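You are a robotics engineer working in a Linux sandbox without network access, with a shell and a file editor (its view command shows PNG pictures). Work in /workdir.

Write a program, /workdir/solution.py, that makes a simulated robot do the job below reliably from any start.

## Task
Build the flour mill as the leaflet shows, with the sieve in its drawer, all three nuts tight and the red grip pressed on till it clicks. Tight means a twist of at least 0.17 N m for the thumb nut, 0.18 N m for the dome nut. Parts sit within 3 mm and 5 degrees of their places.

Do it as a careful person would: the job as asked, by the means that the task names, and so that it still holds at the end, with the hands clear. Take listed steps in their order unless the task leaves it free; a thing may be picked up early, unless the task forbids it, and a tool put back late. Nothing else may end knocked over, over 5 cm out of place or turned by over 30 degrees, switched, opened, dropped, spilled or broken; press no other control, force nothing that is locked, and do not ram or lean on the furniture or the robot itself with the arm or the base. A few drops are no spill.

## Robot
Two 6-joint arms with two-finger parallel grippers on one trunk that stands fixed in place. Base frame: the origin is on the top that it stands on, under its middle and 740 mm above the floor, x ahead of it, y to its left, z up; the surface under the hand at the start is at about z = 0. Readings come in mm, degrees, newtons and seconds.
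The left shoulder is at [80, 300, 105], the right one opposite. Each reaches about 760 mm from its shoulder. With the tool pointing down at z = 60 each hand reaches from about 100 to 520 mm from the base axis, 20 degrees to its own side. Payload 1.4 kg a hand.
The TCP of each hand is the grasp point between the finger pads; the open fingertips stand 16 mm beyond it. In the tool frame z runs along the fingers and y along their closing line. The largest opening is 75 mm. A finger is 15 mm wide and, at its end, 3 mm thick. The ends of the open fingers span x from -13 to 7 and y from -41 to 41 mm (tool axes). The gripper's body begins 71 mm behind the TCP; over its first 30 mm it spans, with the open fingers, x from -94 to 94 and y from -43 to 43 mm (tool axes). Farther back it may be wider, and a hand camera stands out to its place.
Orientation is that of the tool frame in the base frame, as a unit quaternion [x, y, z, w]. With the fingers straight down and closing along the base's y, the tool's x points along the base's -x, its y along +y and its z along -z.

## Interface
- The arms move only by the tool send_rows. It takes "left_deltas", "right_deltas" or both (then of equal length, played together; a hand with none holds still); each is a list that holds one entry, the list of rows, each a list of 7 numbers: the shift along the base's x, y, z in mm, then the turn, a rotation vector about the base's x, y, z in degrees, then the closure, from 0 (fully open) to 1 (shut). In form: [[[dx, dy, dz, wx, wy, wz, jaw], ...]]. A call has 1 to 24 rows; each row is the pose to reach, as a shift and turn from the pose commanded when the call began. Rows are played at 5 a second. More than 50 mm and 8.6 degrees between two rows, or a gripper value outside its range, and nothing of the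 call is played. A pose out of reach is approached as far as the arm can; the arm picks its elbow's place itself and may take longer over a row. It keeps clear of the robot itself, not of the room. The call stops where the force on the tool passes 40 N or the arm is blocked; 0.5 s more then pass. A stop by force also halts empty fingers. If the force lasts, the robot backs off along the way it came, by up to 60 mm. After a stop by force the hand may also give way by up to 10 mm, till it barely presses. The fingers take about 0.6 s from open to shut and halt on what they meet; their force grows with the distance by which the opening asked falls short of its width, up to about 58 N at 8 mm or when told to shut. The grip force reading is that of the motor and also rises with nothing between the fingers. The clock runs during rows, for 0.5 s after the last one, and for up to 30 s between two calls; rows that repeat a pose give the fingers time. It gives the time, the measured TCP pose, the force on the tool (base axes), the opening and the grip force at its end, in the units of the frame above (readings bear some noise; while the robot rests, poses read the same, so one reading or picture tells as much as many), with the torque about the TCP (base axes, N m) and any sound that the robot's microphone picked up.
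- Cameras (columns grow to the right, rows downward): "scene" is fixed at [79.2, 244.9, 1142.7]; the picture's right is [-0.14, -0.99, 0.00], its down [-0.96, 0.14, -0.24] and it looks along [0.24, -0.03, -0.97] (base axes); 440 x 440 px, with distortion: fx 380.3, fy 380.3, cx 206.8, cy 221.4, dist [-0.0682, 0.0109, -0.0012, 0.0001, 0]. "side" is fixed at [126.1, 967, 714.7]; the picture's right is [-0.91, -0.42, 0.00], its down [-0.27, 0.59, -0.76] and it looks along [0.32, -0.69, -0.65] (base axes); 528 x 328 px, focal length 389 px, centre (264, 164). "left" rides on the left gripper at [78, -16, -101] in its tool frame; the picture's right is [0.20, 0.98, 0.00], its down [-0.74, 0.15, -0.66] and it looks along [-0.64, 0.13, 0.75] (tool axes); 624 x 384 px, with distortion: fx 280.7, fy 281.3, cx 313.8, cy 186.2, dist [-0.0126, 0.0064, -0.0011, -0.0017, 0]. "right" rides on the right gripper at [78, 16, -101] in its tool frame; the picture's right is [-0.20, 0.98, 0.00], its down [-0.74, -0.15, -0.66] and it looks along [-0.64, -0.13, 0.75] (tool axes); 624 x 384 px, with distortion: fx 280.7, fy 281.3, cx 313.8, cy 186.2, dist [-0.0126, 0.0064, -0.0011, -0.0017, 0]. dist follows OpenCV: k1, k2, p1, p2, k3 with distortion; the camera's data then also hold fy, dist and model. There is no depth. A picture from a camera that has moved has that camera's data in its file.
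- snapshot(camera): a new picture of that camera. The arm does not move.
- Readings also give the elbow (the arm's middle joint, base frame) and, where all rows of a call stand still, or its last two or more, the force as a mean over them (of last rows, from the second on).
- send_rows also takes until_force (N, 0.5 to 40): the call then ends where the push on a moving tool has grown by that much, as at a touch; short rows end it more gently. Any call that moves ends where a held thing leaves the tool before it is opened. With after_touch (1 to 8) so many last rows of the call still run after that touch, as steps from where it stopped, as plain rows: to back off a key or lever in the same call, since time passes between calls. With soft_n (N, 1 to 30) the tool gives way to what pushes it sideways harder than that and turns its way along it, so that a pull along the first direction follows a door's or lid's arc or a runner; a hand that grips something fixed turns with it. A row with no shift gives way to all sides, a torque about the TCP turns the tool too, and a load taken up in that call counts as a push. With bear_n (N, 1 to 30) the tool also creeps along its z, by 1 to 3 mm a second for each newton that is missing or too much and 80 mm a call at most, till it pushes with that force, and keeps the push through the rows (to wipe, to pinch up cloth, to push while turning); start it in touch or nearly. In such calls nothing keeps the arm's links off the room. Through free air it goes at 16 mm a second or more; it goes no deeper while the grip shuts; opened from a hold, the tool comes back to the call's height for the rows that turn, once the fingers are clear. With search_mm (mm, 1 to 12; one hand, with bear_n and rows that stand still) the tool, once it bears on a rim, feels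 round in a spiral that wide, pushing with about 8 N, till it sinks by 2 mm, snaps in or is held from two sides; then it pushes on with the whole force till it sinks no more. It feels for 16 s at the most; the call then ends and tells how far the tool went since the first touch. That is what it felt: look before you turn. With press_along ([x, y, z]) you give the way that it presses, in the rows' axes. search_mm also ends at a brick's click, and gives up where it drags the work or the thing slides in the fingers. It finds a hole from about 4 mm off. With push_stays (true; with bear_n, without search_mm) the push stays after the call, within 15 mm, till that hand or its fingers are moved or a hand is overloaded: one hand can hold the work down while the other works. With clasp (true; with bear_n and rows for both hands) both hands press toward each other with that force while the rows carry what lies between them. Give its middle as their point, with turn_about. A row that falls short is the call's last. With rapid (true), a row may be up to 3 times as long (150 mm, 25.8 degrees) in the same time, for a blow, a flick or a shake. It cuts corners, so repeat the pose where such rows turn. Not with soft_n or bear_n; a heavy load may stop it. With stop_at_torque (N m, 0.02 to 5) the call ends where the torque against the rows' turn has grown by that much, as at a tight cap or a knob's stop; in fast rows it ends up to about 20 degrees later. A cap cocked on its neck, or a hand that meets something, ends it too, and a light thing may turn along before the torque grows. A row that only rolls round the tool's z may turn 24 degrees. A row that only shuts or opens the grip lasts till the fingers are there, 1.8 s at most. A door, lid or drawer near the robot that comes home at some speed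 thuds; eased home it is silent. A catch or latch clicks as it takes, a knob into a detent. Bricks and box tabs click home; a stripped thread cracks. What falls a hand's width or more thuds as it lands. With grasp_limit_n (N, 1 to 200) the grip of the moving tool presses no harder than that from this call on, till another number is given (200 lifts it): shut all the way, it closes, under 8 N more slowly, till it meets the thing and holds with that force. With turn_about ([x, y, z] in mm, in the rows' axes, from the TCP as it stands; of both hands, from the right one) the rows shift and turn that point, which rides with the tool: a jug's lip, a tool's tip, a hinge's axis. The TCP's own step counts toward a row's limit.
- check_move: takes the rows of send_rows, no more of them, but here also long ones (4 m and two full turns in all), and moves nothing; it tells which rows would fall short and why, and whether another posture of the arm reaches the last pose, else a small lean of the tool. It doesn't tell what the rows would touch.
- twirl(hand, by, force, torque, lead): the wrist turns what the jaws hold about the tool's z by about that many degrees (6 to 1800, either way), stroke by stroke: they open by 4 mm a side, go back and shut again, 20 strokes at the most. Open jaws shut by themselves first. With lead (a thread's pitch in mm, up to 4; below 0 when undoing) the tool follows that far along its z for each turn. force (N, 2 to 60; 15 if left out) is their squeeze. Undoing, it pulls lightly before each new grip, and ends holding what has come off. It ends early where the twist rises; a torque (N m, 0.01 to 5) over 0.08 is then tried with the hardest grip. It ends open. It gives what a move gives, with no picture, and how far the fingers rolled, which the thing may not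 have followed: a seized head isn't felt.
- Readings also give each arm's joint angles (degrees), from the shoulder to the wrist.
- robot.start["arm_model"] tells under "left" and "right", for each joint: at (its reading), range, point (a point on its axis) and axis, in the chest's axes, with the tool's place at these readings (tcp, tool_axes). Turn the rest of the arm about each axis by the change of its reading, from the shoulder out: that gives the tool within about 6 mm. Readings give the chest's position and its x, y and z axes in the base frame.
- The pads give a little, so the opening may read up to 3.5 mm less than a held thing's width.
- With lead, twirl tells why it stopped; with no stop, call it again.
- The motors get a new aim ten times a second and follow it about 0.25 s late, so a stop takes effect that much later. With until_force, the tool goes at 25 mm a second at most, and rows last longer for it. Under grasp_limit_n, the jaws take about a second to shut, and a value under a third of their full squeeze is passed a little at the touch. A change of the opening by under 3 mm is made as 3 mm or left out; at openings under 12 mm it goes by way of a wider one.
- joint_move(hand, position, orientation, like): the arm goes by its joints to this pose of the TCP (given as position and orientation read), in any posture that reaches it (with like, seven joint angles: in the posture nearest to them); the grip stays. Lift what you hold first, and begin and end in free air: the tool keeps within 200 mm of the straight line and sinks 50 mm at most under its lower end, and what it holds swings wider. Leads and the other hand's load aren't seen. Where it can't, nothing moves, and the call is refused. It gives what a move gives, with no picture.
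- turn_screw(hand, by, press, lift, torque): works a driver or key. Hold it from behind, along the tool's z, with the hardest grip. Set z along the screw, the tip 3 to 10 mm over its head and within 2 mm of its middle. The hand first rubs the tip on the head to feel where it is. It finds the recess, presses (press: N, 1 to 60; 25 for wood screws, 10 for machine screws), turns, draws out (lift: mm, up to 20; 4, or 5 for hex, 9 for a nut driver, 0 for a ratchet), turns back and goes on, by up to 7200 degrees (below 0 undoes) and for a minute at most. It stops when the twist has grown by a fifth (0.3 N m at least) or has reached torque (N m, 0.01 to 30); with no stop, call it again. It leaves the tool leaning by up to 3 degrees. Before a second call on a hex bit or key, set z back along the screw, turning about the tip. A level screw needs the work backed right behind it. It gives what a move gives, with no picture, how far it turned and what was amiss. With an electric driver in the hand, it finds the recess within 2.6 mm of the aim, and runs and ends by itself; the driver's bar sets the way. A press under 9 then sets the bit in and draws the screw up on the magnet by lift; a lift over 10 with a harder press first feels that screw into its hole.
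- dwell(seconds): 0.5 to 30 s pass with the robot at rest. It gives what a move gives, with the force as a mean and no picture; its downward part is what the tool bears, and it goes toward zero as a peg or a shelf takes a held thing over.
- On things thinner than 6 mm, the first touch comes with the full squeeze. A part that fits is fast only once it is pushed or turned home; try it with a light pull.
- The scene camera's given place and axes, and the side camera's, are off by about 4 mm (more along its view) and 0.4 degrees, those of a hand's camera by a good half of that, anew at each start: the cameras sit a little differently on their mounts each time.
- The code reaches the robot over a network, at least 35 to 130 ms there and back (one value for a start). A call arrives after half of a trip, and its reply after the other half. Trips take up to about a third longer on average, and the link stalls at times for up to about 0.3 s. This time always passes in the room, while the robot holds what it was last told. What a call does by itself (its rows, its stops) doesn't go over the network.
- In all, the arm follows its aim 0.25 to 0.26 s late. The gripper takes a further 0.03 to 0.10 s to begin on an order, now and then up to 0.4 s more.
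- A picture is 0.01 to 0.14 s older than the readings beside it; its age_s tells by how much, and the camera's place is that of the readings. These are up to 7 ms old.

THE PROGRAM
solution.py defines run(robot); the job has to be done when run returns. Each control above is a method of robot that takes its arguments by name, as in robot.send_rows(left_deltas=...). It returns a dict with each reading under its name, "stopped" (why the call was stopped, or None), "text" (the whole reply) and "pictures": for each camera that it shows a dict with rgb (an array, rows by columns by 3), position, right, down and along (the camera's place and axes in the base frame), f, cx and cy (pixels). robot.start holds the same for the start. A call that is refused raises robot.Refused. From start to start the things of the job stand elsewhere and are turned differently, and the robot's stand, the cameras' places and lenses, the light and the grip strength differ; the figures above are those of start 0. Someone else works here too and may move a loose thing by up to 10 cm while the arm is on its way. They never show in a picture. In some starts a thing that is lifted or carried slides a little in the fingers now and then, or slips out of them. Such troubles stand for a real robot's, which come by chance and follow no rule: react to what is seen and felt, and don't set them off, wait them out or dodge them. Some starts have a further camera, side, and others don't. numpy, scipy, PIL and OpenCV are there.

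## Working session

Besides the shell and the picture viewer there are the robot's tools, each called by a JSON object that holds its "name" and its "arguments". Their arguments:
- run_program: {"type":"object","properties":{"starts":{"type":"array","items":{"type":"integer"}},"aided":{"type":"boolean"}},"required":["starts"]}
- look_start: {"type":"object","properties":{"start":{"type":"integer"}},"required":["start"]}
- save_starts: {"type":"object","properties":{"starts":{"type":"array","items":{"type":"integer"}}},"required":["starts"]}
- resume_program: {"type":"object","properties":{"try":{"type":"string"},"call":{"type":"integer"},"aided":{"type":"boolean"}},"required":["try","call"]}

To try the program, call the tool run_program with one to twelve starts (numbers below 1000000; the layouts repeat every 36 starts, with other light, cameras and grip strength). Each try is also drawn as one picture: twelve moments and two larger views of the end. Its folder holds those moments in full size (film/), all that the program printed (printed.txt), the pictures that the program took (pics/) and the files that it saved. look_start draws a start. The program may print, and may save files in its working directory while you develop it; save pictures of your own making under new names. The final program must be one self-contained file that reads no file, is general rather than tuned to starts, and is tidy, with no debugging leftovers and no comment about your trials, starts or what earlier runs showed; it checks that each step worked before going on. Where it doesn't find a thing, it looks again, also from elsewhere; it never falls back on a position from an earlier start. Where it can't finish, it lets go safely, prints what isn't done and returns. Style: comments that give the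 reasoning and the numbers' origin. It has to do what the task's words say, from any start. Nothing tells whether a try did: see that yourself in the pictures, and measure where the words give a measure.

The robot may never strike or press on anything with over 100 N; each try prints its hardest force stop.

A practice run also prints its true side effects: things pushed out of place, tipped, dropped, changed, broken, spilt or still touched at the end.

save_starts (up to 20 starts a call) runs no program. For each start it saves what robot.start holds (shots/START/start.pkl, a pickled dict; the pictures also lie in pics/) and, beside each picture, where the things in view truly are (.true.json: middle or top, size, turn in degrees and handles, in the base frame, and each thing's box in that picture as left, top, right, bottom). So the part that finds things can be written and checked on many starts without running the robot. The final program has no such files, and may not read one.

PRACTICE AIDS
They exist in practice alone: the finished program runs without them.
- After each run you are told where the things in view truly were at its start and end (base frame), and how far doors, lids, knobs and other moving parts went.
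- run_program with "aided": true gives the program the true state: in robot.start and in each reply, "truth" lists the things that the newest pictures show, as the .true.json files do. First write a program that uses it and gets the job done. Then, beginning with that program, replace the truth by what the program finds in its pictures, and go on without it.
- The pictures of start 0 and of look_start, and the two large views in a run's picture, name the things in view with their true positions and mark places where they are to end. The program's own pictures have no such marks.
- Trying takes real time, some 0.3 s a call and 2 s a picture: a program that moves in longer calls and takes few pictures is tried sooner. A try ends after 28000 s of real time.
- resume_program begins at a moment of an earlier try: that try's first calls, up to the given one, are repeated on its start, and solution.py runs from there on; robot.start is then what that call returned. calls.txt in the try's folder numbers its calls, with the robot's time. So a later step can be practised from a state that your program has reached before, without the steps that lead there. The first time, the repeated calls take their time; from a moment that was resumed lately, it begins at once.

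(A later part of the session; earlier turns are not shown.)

```bash
cd /workdir && ls && wc -l src/*.py && ls dev
```

```text
dev
old
pics
runs
shots
solution.py
src
start0
tmp
    15 src/p00_head.py
   256 src/p10_geom.py
   117 src/p20_models.py
   176 src/p30_frames.py
   264 src/p40_vision.py
   200 src/p50_arm.py
   149 src/p55_clear.py
   148 src/p60_world.py
   273 src/p62_find.py
    87 src/p64_survey.py
   200 src/p70_handle.py
   129 src/p75_fetch.py
   193 src/p80_fit.py
   108 src/p82_drawer.py
   123 src/p85_screw.py
   114 src/p87_crank.py
   146 src/p90_site.py
    70 src/p95_run.py
  2768 total
__pycache__
ba0.py
ba1.py
brief.sh
build.py
cal.py
col0.py
det.py
draw.py
ed.py
err.py
err2.py
err3.py
fing.py
fv.py
gather.py
h.py
k.py
kin0.py
last.sh
mill.py
mo.py
p10_old.py
prop.py
shape.py
t1.py
t2.py
wv.py
x1.py
```

```bash
cd /workdir && cat src/p00_head.py src/p10_geom.py src/p20_models.py src/p30_frames.py
```

```text
"""Builds the flour mill of the leaflet."""

import collections
import contextlib
import functools
import itertools
import math

import cv2
import numpy as np
from scipy.linalg import block_diag
from scipy.ndimage import binary_fill_holes
from scipy.spatial import ConvexHull
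from scipy.spatial.distance import cdist
from scipy.spatial.transform import Rotation
# ----------------------------------------------------------------------------
# Frames. A pose is a 4 x 4 matrix; lengths are in mm, angles in degrees.
# ----------------------------------------------------------------------------

UP = np.array([0.0, 0.0, 1.0])
norm = np.linalg.norm


def unit(v):
    return v / np.maximum(norm(v, axis=-1, keepdims=True), 1e-12)


def wrap(angle, period=360.0):
    return (angle + period / 2) % period - period / 2


def bearing(v):
    return math.degrees(math.atan2(v[1], v[0]))


def heading(angle):
    return np.array([math.cos(math.radians(angle)), math.sin(math.radians(angle)), 0.0])


def rx(angle):
    c, s = math.cos(math.radians(angle)), math.sin(math.radians(angle))
    return np.array([[1, 0, 0], [0, c, -s], [0, s, c]])


def ry(angle):
    c, s = math.cos(math.radians(angle)), math.sin(math.radians(angle))
    return np.array([[c, 0, s], [0, 1, 0], [-s, 0, c]])


def rz(angle):
    c, s = math.cos(math.radians(angle)), math.sin(math.radians(angle))
    return np.array([[c, -s, 0], [s, c, 0], [0, 0, 1]])


def turn_matrix(vector):
    return cv2.Rodrigues(np.radians(np.asarray(vector, float)))[0]


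def turn_vector(matrix):
    return Rotation.from_matrix(matrix).as_rotvec(degrees=True)


def pose(place=(0, 0, 0), axes=None):
    T = np.eye(4)
    T[:3, 3] = place
    if axes is not None:
        T[:3, :3] = axes
    return T


def upright(x, y, z=0.0, yaw=0.0):
    return pose((x, y, z), rz(yaw))


def inverse(T):
    return pose(-T[:3, :3].T @ T[:3, 3], T[:3, :3].T)


def carry(T, points):
    return np.asarray(points, float) @ T[:3, :3].T + T[:3, 3]


def shifted(T, shift):
    return pose(T[:3, 3] + shift, T[:3, :3])


def turned(T, vector, about):
    """The pose turned about a point, both given in the outer frame."""
    Q = turn_matrix(vector)
    return pose(about + Q @ (T[:3, 3] - about), Q @ T[:3, :3])


def nudged(T, six):
    """The pose shifted and turned along its own axes."""
    return T @ pose(six[:3], turn_matrix(six[3:6]))


def difference(T, T0):
    """The inverse of nudged: the six numbers that take T0 to T."""
    D = inverse(T0) @ T
    return np.r_[D[:3, 3], turn_vector(D[:3, :3])]


def adjoint(T):
    """Takes a small nudge of the pose T to the same motion as seen at the outer frame's origin."""
    A = np.kron(np.eye(2), T[:3, :3])
    A[:3, 3:] = np.cross(T[:3, 3], T[:3, :3].T).T * math.radians(1)
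    return A


def yaw_of(T):
    return bearing(T[:3, 0])


def lean_of(T):
    return math.degrees(math.acos(min(1.0, T[2, 2])))


# ----------------------------------------------------------------------------
# Solids. Each can list points on its edges and say where rays meet it.
# ----------------------------------------------------------------------------


class Hull:
    """A convex solid round the given corners."""

    def __init__(self, corners, colour, drawn=True):
        self.corners = np.array(corners, float)
        self.colour, self.drawn = colour, drawn
        planes = ConvexHull(self.corners).equations
        self.planes = planes[np.unique(planes.round(4), axis=0, return_index=True)[1]]
        on = np.abs(self.corners @ self.planes[:, :3].T + self.planes[:, 3]) < 0.01
        pairs = itertools.combinations(range(len(self.corners)), 2)
        self.lines = [(i, j) for i, j in pairs if (on[i] & on[j]).sum() > 1]
        self.middle = (self.corners.min(0) + self.corners.max(0)) / 2
        self.reach = norm(self.corners - self.middle, axis=1).max()

    def edges(self, eye, gap):
        points, tangents = [], []
        for i, j in self.lines:
            line = self.corners[j] - self.corners[i]
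            n = max(1, round(norm(line) / gap))
            points.append(self.corners[i] + np.outer((np.arange(n) + 0.5) / n, line))
            tangents.append(np.tile(unit(line), (n, 1)))
        return np.vstack(points), np.vstack(tangents)

    def hit(self, eye, rays):
        slope = rays @ self.planes[:, :3].T
        slope[np.abs(slope) < 1e-9] = 1e-9
        t = -(self.planes[:, :3] @ eye + self.planes[:, 3]) / slope
        enter = np.where(slope < 0, t, -np.inf).max(1)
        leave = np.where(slope > 0, t, np.inf).min(1)
        return np.where((enter < leave) & (enter > 0), enter, np.inf)

    def distance(self, points):
        """Signed distance; beyond a corner it errs to the safe side."""
        return (points @ self.planes[:, :3].T + self.planes[:, 3]).max(1)


def box(x0, x1, y0, y1, z0, z1, colour, drawn=True):
    return Hull(list(itertools.product((x0, x1), (y0, y1), (z0, z1))), colour, drawn)


class Round:
    """A turned solid: a line of (radius, height) points spun about an upright axis."""

    def __init__(self, profile, colour, at=(0, 0), rims=None, drawn=True):
        self.profile = np.array(profile, float)
        self.colour, self.drawn = colour, drawn
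        self.at = np.array([*at, 0.0])
        self.rims = [i for i, (r, _) in enumerate(profile) if r > 0] if rims is None else rims
        r, z = self.profile.T
        self.middle = self.at + UP * (z.min() + z.max()) / 2
        self.reach = math.hypot(r.max(), np.ptp(z) / 2)

    def edges(self, eye, gap):
        eye = eye - self.at
        points, tangents = [], []
        for r, z in self.profile[self.rims]:
            n = max(12, round(2 * math.pi * r / gap))
            a = np.arange(n) * 2 * math.pi / n
            points.append(np.c_[r * np.cos(a), r * np.sin(a), np.full(n, z)])
            tangents.append(np.c_[-np.sin(a), np.cos(a), np.zeros(n)])
        before = None
        for i, ((r0, z0), (r1, z1)) in enumerate(zip(self.profile, self.profile[1:])):
            if z1 <= z0:  # only rising pieces are outer walls with an outline
                before = None
                continue
            cosine = (r0 + (r1 - r0) * (eye[2] - z0) / (z1 - z0)) / max(math.hypot(*eye[:2]), 1e-6)
            angle = math.degrees(math.acos(min(1.0, max(-1.0, cosine))))
            for side in (-1, 1):
                if abs(cosine) < 1 and z1 - z0 >= 1:
                    n = max(2 if r0 == r1 else 1, round((z1 - z0) / gap))
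                    out = heading(bearing(eye) + side * angle)
                    line = out * (r1 - r0) + UP * (z1 - z0)
                    points.append(out * r0 + UP * z0 + np.outer((np.arange(n) + 0.5) / n, line))
                    tangents.append(np.tile(unit(line), (n, 1)))
                # Where the wall bends inward, the outline runs on along the bend.
                n = 0 if before is None or i in self.rims else round(math.radians(angle - before) * r0 / gap)
                for k in range(n):
                    out = heading(bearing(eye) + side * (before + (angle - before) * (k + 0.5) / n))
                    points.append([out * r0 + UP * z0])
                    tangents.append([(-out[1], out[0], 0)])
            before = angle
        if not points:
            return np.zeros((0, 3)), np.zeros((0, 3))
        return np.vstack(points) + self.at, np.vstack(tangents)

    def hit(self, eye, rays):
        e = eye - self.at
        first = np.full(len(rays), np.inf)
        dx, dy, dz = rays.T
        with np.errstate(all="ignore"):
            for (r0, z0), (r1, z1) in zip(self.profile, self.profile[1:]):
                if z0 == z1:
                    t = (z0 - e[2]) / dz
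                    r = np.hypot(e[0] + t * dx, e[1] + t * dy)
                    first = np.where((t > 0) & (t < first) & ((r - r0) * (r - r1) <= 0), t, first)
                    continue
                k = (r1 - r0) / (z1 - z0)
                r = r0 + k * (e[2] - z0)
                a = dx * dx + dy * dy - (k * dz) ** 2
                b = e[0] * dx + e[1] * dy - r * k * dz
                root = np.sqrt(b * b - a * (e[0] ** 2 + e[1] ** 2 - r * r))
                for t in ((-b - root) / a, (-b + root) / a):
                    z = e[2] + t * dz
                    first = np.where((t > 0) & (t < first) & ((z - z0) * (z - z1) <= 0), t, first)
        return first

    def distance(self, points):
        r, z = np.hypot(*(points - self.at)[:, :2].T), points[:, 2]
        a, b = self.profile, np.roll(self.profile, -1, axis=0)
        p = np.c_[r, z][:, None]
        t = np.clip(((p - a) * (b - a)).sum(2) / np.maximum(((b - a) ** 2).sum(1), 1e-9), 0, 1)
        gap = norm(p - a - t[..., None] * (b - a), axis=2).min(1)
        with np.errstate(all="ignore"):
            cross = a[:, 0] + (z[:, None] - a[:, 1]) * (b[:, 0] - a[:, 0]) / (b[:, 1] - a[:, 1])
        spans = (a[:, 1] > z[:, None]) != (b[:, 1] > z[:, None])
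        return np.where((spans & (cross > r[:, None])).sum(1) % 2, -gap, gap)


class Wire:
    """Edges to look for that belong to no solid of their own."""

    drawn, reach, middle = True, 0.0, np.zeros(3)

    def __init__(self, corners, lines):
        self.corners, self.lines = np.array(corners, float), lines

    edges = Hull.edges


def tube(outer, inner, z0, z1, colour, at=(0, 0), drawn=True):
    profile = [(inner, z0), (outer, z0), (outer, z1), (inner, z1), (inner, z0)]
    return Round(profile, colour, at, [1, 2, 3, 4] if inner else [1, 2], drawn)


def cast(bodies, eye, rays):
    """For rays from the eye: how far the first solid is, its body's number and its colour."""
    depth = np.full(len(rays), np.inf)
    owner = np.full(len(rays), -1)
    colour = np.full(len(rays), "", object)
    listed = [(number, solid, T) for number, (solids, T) in enumerate(bodies) for solid in solids if solid.reach]
    to = np.array([T[:3, :3] @ solid.middle + T[:3, 3] for _, solid, T in listed]).reshape(-1, 3) - eye
    passes = np.square(to @ rays.T) > (np.square(to).sum(1) - [solid.reach ** 2 for _, solid, _ in listed])[:, None]
    for k in np.flatnonzero(passes.any(1)):
        (number, solid, T), near = listed[k], np.flatnonzero(passes[k])
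        t = solid.hit((eye - T[:3, 3]) @ T[:3, :3], rays[near] @ T[:3, :3])
        near, t = near[t < depth[near]], t[t < depth[near]]
        depth[near], owner[near], colour[near] = t, number, solid.colour
    return depth, owner, colour
# ----------------------------------------------------------------------------
# The kit and the hand. All sizes were measured by fitting these solids to
# close pictures of the parts. A part's origin is the middle of its foot.
# ----------------------------------------------------------------------------

ROD_X, ROD_TOP = 56.0, 170.0  # the case's two rods stand on its x axis; the drawer opens to -y
FLOOR, DECK, BEARING_TOP = 10.5, 74.0, 81.8  # heights of the case's floor, top plate and bearing
SHAFT_LENGTH, COLLAR = 135.0, 18.0  # the shaft's collar begins this far above its foot
CRANK_PIN_X, CRANK_PIN_TOP = 85.0, 24.0  # from the crank's hub
RACK_FLOOR, RACKED = 5.0, (("shaft", 56.0), ("pillar", -56.0), ("pillar", 0.0))  # along the rack's y
LEAFLET = [(x, y, z) for x, z in ((0, 0), (148.5, 257)) for y in (-210, 210)]  # A3, leaning back by 30 degrees


def pin(radius, z0, z1, x=0.0):
    return Round([(0, z0), (radius, z0), (radius, z1 - 1), (radius - 1, z1), (0, z1)], "steel", (x, 0), [3])


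def circle(radius, z, x=0.0):
    return Round([(radius, z), (radius + 0.01, z)], "", (x, 0), [0])


def tray(x, y, wall, z0, z1, colour):
    return [box(-x, wall - x, -y, y, z0, z1, colour, False), box(x - wall, x, -y, y, z0, z1, colour, False),
            box(-x, x, -y, wall - y, z0, z1, colour, False), box(-x, x, y - wall, y, z0, z1, colour, False)]


def rectangle(x0, x1, y0, y1, z, trim=0.0):
    """The four sides of a level rectangle, each shortened at both ends."""
    corners = [(x0 + trim, y0, z), (x1 - trim, y0, z), (x0 + trim, y1, z), (x1 - trim, y1, z),
               (x0, y0 + trim, z), (x0, y1 - trim, z), (x1, y0 + trim, z), (x1, y1 - trim, z)]
    return Wire(corners, [(0, 1), (2, 3), (4, 5), (6, 7)])


SHAPES = {
    "leaflet": [Hull(LEAFLET + [(150, -210, 0), (150, 210, 0)], "paper", False),
                Wire(LEAFLET, [(0, 1), (2, 3), (0, 2), (1, 3)])],
    "case": [
        box(-75, 75, -75, 75, 0, FLOOR, "black"), box(-68, 68, -68, 68, 62, DECK, "brown"),
        box(-62, -51.5, -62, 62, FLOOR, 62, "brown"), box(51.5, 62, -62, 62, FLOOR, 62, "brown"),
        box(-52, 52, 52, 62, FLOOR, 62, "brown", False), tube(34.7, 30.2, DECK, 81.3, "green"),
        Round([(10, DECK), (10, BEARING_TOP), (5.2, BEARING_TOP), (5.2, DECK)], "brass", rims=[1, 2]),
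        pin(3, DECK, ROD_TOP, ROD_X), pin(3, DECK, ROD_TOP, -ROD_X)],
    # The drawer's origin is the point that ends over the middle of the case.
    "drawer": [
        box(-60, 60, -72, -62, 0, 47.7, "brown"), box(-50, -44.7, -62, 50, 0, 46, "wood", False),
        box(44.7, 50, -62, 50, 0, 46, "wood", False), box(-50, 50, 45, 50, 0, 46, "wood", False),
        box(-50, 50, -62, 50, 0, 4, "wood", False), box(-8, 8, -90, -83, 16, 32, "brass", False),
        Wire([(-50, -62, 46), (-50, 50, 46), (50, 50, 46), (50, -62, 46), (-50, -62, 0), (-50, 50, 0),
              (50, 50, 0), (50, -62, 0), (-44.7, -62, 46), (-44.7, 45, 46), (44.7, 45, 46), (44.7, -62, 46)],
             [(0, 1), (1, 2), (2, 3), (4, 5), (5, 6), (6, 7), (1, 5), (2, 6), (8, 9), (9, 10), (10, 11)])],
    "sieve": [
        *tray(43.5, 52.5, 2, 0, 18.5, "steel"), box(-42, 42, -51, 51, 0, 2, "mesh", False),
        rectangle(-42.6, 42.6, -51.8, 51.8, 18.7, 4), rectangle(-43.5, 43.5, -52.5, 52.5, 0, 4),
        rectangle(-41.3, 41.3, -50.3, 50.3, 2.2, 4)],
    "rack": [box(-26, 26, -82, 82, 0, 21, "wood")],
    "shaft": [Round([(0, 0), (5, 0), (5, COLLAR), (9, COLLAR), (9, 22), (5.9, 22), (5.9, 103), (4, 103),
                     (4, 134), (3, SHAFT_LENGTH), (0, SHAFT_LENGTH)], "steel", rims=[4, 6, 9])],
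    "cone": [Round([(6, 0), (17.9, 0), (17.9, 10.5), (10.9, 26), (6, 26), (6, 0)], "cream", rims=[1, 3, 4])],
    "ring": [Round([(20.3, 0), (29.8, 0), (29.8, 28), (23.9, 28), (20.3, 0)], "grey", rims=[0, 1, 2, 3])],
    "hopper": [Round([(30.3, 0), (33, 0), (33, 11.5), (43.8, 34), (43.8, 46), (40.5, 46), (40.5, 35), (23, 9),
                      (23, 6), (30.3, 6), (30.3, 0)], "green", rims=[1, 4, 5])],
    "pillar": [tube(8.7, 3.2, 0, 72, "black")],
    "bridge": [box(-68, 68, -15, 15, 0, 10, "green"), circle(8.5, 10.01), circle(3.4, 10.01, ROD_X),
               circle(3.4, 10.01, -ROD_X)],
    "thumb nut": [tube(12.1, 3.2, 0, 12, "brass")],
    "bush": [Round([(5.9, 0), (8.3, 0), (8.3, 9), (14, 9), (14, 18), (5.9, 18), (5.9, 0)], "white",
                   rims=[1, 3, 4, 5])],
    "spacer": [tube(12.9, 4.1, 0, 9, "copper")],
    "crank": [tube(12, 4.0, 0, 10, "black"), box(10, 96, -7.2, 7.2, 0, 10, "black"),
              pin(4, 10, CRANK_PIN_TOP, CRANK_PIN_X)],
    "dome nut": [Round([(0, 0), (12.8, 0), (12.8, 14.5), (11.6, 15), (9, 19.3), (5, 22), (0, 23)], "mirror",
                       rims=[1, 2])],
    "grip": [Round([(0, 0), (11.3, 0), (10.6, 9), (15.8, 24.5), (15.8, 30), (10, 37), (0, 37)], "red",
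                   rims=[1, 5])],
}
SHAPES["full rack"] = SHAPES["rack"] + [Round(s.profile + (0, RACK_FLOOR), s.colour, (0, y), s.rims)
                                        for kind, y in RACKED for s in SHAPES[kind]]
ROUND = {kind for kind, solids in SHAPES.items() if len(solids) == 1 and isinstance(solids[0], Round)}

FINGER_TIP, FINGER_FRONT = 15.0, 6.3  # z of the tip and x of the edge that faces the camera (tool frame)
FULL_OPENING = 75.0


def finger_corners(side, opening):
    """A finger is a thin blade near its tip and a wedge from there up to its rail."""
    blade = [(6.3, 0, 15), (-7, 0, 14), (6.3, 2.8, 15), (-7, 2.8, 14), (6.3, 0, -12), (-28, 0, -12),
             (6.3, 7.5, -12), (-28, 7.5, -12)]
    wedge = blade[4:] + [(6.3, 0, -62), (6.3, 25, -52), (6.3, 25, -62), (-60, 0, -50), (-94, 0, -62),
                         (-94, 14, -62)]
    return [(np.array(c) + (0, opening / 2, 0)) * (1, side, 1) for c in (blade, wedge)]


@functools.lru_cache(maxsize=None)
def hand_solids(opening):
    """The hand as its own camera sees it. The fingers' sharp edges tell how that camera is mounted."""
    outline = np.array([(6.2, -0.3, 14.7), (6.3, 1.9, -30), (-6.8, -0.15, 13.2), (-43.5, 1.3, -30),
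                        (6.2, 2.75, 14.7), (6.3, 7.45, -11.9), (6.3, 20.85, -44)]) + (0, opening / 2, 0)
    solids = [box(-94, 10, -45, 45, -100, -62, "hand", False)]
    for side in (-1, 1):
        solids += [Hull(c, "hand", False) for c in finger_corners(side, opening)]
        solids.append(Wire(outline * (1, side, 1), [(0, 1), (2, 3), (0, 2), (0, 4), (4, 5), (5, 6)]))
    return solids


def skin(solids, gap):
    """Points on the solids' edges and rims, about `gap` apart, for clearance checks."""
    points = []
    for solid in solids:
        if isinstance(solid, Hull):
            points += [solid.corners, solid.edges(None, gap)[0]]
        elif isinstance(solid, Round):
            for (r0, z0), (r1, z1) in zip(solid.profile, solid.profile[1:]):
                for t in np.arange(0, 1, gap / max(gap, abs(z1 - z0))):
                    r = r0 + t * (r1 - r0)
                    a = np.linspace(0, 2 * math.pi, int(2 * math.pi * r / gap) + 4, endpoint=False)
                    points.append(solid.at + np.c_[r * np.cos(a), r * np.sin(a), 0 * a + z0 + t * (z1 - z0)])
    return np.vstack(points)
# ----------------------------------------------------------------------------
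# What is where. The arms' readings are off by degrees, so the arms' errors,
# the cameras' mounts and the things' poses are all estimated together, as a
# tree of frames with one covariance (an extended Kalman filter).
# ----------------------------------------------------------------------------


class Belief:
    def __init__(self):
        self.cov = np.zeros((0, 0))
        self.frames = []

    def add(self, frame, spread):
        n = len(self.cov)
        self.cov = block_diag(self.cov, np.diag(np.square(spread, dtype=float)))
        self.frames.append(frame)
        return slice(n, len(self.cov))

    def link(self, frame, other):
        """How all the errors move `frame` against `other`, in the frame's own axes."""
        return adjoint(inverse(frame.pose)) @ (frame.motion() - other.motion())

    def learn(self, link, weight, pull):
        """Take in a measurement of link @ errors, given as its information matrix and vector."""
        shared = self.cov @ link.T
        gain = shared @ np.linalg.inv(np.eye(len(link)) + weight @ link @ shared)
        self.cov -= gain @ weight @ shared.T
        self.cov = (self.cov + self.cov.T) / 2
        step = gain @ pull
        for frame in self.frames:
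            frame.correct(step[frame.rows])


class Frame:
    """A pose that is fixed to its parent frame (None: the table) and known only roughly."""

    def __init__(self, belief, parent, local, spread):
        self.belief, self.parent, self.local = belief, parent, local
        self.rows = belief.add(self, spread)

    @property
    def pose(self):
        return self.parent.pose @ self.local if self.parent else self.local

    @property
    def place(self):
        return self.pose[:3, 3]

    def rides_on(self, frame):
        return self.parent is not None and (self.parent is frame or self.parent.rides_on(frame))

    def motion(self):
        """How all the errors move this frame (6 rows, as from `adjoint`)."""
        motion = self.parent.motion() if self.parent else np.zeros((6, len(self.belief.cov)))
        motion[:, self.rows] = self.own_motion()
        return motion

    def own_motion(self):
        return adjoint(self.pose)

    def correct(self, step):
        if step.any():
            self.local = nudged(self.local, step)

    def loosen(self, spread):
        self.belief.cov[self.rows, self.rows] += np.diag(np.square(spread, dtype=float))

    def put(self, parent, local, spread):
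        """Forget what was known and start again from this pose."""
        self.parent, self.local = parent, local
        self.belief.cov[self.rows, :] = self.belief.cov[:, self.rows] = 0
        self.loosen(spread)

    def hand_to(self, parent):
        """From now on ride with another frame; what is known about the pose is kept."""
        T, cov = self.pose, self.belief.cov
        link = adjoint(inverse(T)) @ (self.motion() - (parent.motion() if parent else 0))
        shared = link @ cov
        cov[self.rows, :], cov[:, self.rows] = shared, shared.T
        cov[self.rows, self.rows] = shared @ link.T
        self.parent, self.local = parent, inverse(parent.pose) @ T if parent else T


class Thing(Frame):
    def __init__(self, belief, kind):
        super().__init__(belief, None, np.eye(4), np.zeros(6))
        self.kind, self.solids = kind, SHAPES.get(kind, [])
        self.known, self.missed = False, []  # the places where it was looked for in vain

    def misses(self, T):
        return sum(norm(T[:3, 3] - place) < 12 for place in self.missed)


# The arm's geometry, reduced from robot.start["arm_model"]: a yaw joint, three pitch joints, a wrist
# yaw and a roll. Joint angles here are zero with the upper arm upright.
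ARM_BASE = {"left": np.array([60.0, 300.0, 105.0]), "right": np.array([60.0, -300.0, 105.0])}
SHOULDER, UPPER_ARM = np.array([20.0, 0.0, 0.0]), 264.0
FOREARM, WRIST, TCP = np.array([245.0, 0.0, 60.0]), 74.0, np.array([44.0, 0.0, 166.3])
JOINT_LOW = np.array([-148.0, -88, 2, -88, -88, -118])
JOINT_HIGH = np.array([148.0, 118, 175, 88, 88, 118])
FINGERS_DOWN = np.diag([-1.0, 1.0, -1.0])


def linkage(q):
    """The tool's pose, a point on each joint's axis and those axes, all from the arm's base."""
    turret = rz(q[0])
    shoulder = turret @ SHOULDER
    elbow = shoulder + turret @ ry(q[1])[:, 2] * UPPER_ARM
    pitch = elbow + turret @ ry(q[1] + q[2] - 90) @ FOREARM
    link = turret @ ry(q[1] + q[2] + q[3] - 180)
    wrist = pitch - link[:, 2] * WRIST
    rolled = link @ rx(q[4])
    axes = rolled @ rz(q[5]) @ FINGERS_DOWN
    points = np.array([np.zeros(3), shoulder, elbow, pitch, wrist, wrist])
    across = turret[:, 1]
    return pose(wrist + axes @ TCP, axes), points, np.array([UP, across, across, across, link[:, 0], rolled[:, 2]])


def solve_joints(T):
    """The joint angles for a tool pose given from the arm's base, or None if it is too far."""
    wrist = T[:3, 3] - T[:3, :3] @ TCP
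    turret = rz(bearing(wrist))
    M = turret.T @ T[:3, :3] @ FINGERS_DOWN
    slope = math.degrees(math.atan2(M[0, 2], M[2, 2]))
    x, _, z = turret.T @ wrist + ry(slope)[:, 2] * WRIST - SHOULDER
    fore = math.hypot(FOREARM[0], FOREARM[2])
    cosine = (x * x + z * z - UPPER_ARM ** 2 - fore ** 2) / (2 * UPPER_ARM * fore)
    if abs(cosine) > 1:
        return None
    bend = math.acos(cosine)
    q1 = math.degrees(math.atan2(x, z) - math.atan2(fore * math.sin(bend), UPPER_ARM + fore * cosine))
    q2 = math.degrees(bend + math.atan2(FOREARM[2], FOREARM[0]))
    return np.array([bearing(wrist), q1, q2, wrap(slope + 180 - q1 - q2),
                     -math.degrees(math.asin(min(1.0, max(-1.0, M[1, 2])))), bearing(M[1, 1::-1])])


def joint_room(q):
    return -99.0 if q is None else min((q - JOINT_LOW).min(), (JOINT_HIGH - q).min())


def gravity_torques(q):
    """N m on each joint from rough link masses; the joints sag in proportion."""
    T, points, axes = linkage(q)
    middles = np.vstack([(points[1:4] + points[2:5]) / 2, points[4], carry(T, (-39, 0, -96))])
    weights = np.array([1.47, 0.98, 0.47, 0.4, 0.75]) * 9.81e-3
    levers = middles[None] - points[:, None]
    beyond = np.arange(5)[None] + 1 >= np.arange(6)[:, None]
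    moments = ((levers[..., 0] * axes[:, None, 1] - levers[..., 1] * axes[:, None, 0]) * weights * beyond)
    return moments.sum(1)


class Joints(Frame):
    """The tool as the joints carry it: each joint truly stands off its reading by an offset and a sag."""

    def __init__(self, belief, base):
        # Offsets of some 1.5 degrees, and sags in degrees per N m, as pictures of the kit from many
        # postures give them.
        self.errors = np.r_[np.zeros(6), 0, 0.05, 0.05, 0.4, 0.7, 0]
        self.read, self.torques = np.zeros(6), np.zeros(6)
        super().__init__(belief, base, np.eye(4), [1.8] * 6 + [0, 0.04, 0.05, 0.3, 0.4, 0])

    def truly(self, read):
        return read + self.errors[:6] + self.errors[6:] * gravity_torques(read)

    def set(self, read):
        self.read, self.torques = read, gravity_torques(read)
        self.local, self.points, self.axes = linkage(self.truly(read))

    def own_motion(self):
        turns = adjoint(self.parent.pose) @ np.c_[np.cross(self.points, self.axes) * math.radians(1), self.axes].T
        return np.c_[turns, turns * self.torques]

    def correct(self, step):
        if step.any():
            self.errors = self.errors + step
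            self.set(self.read)
```

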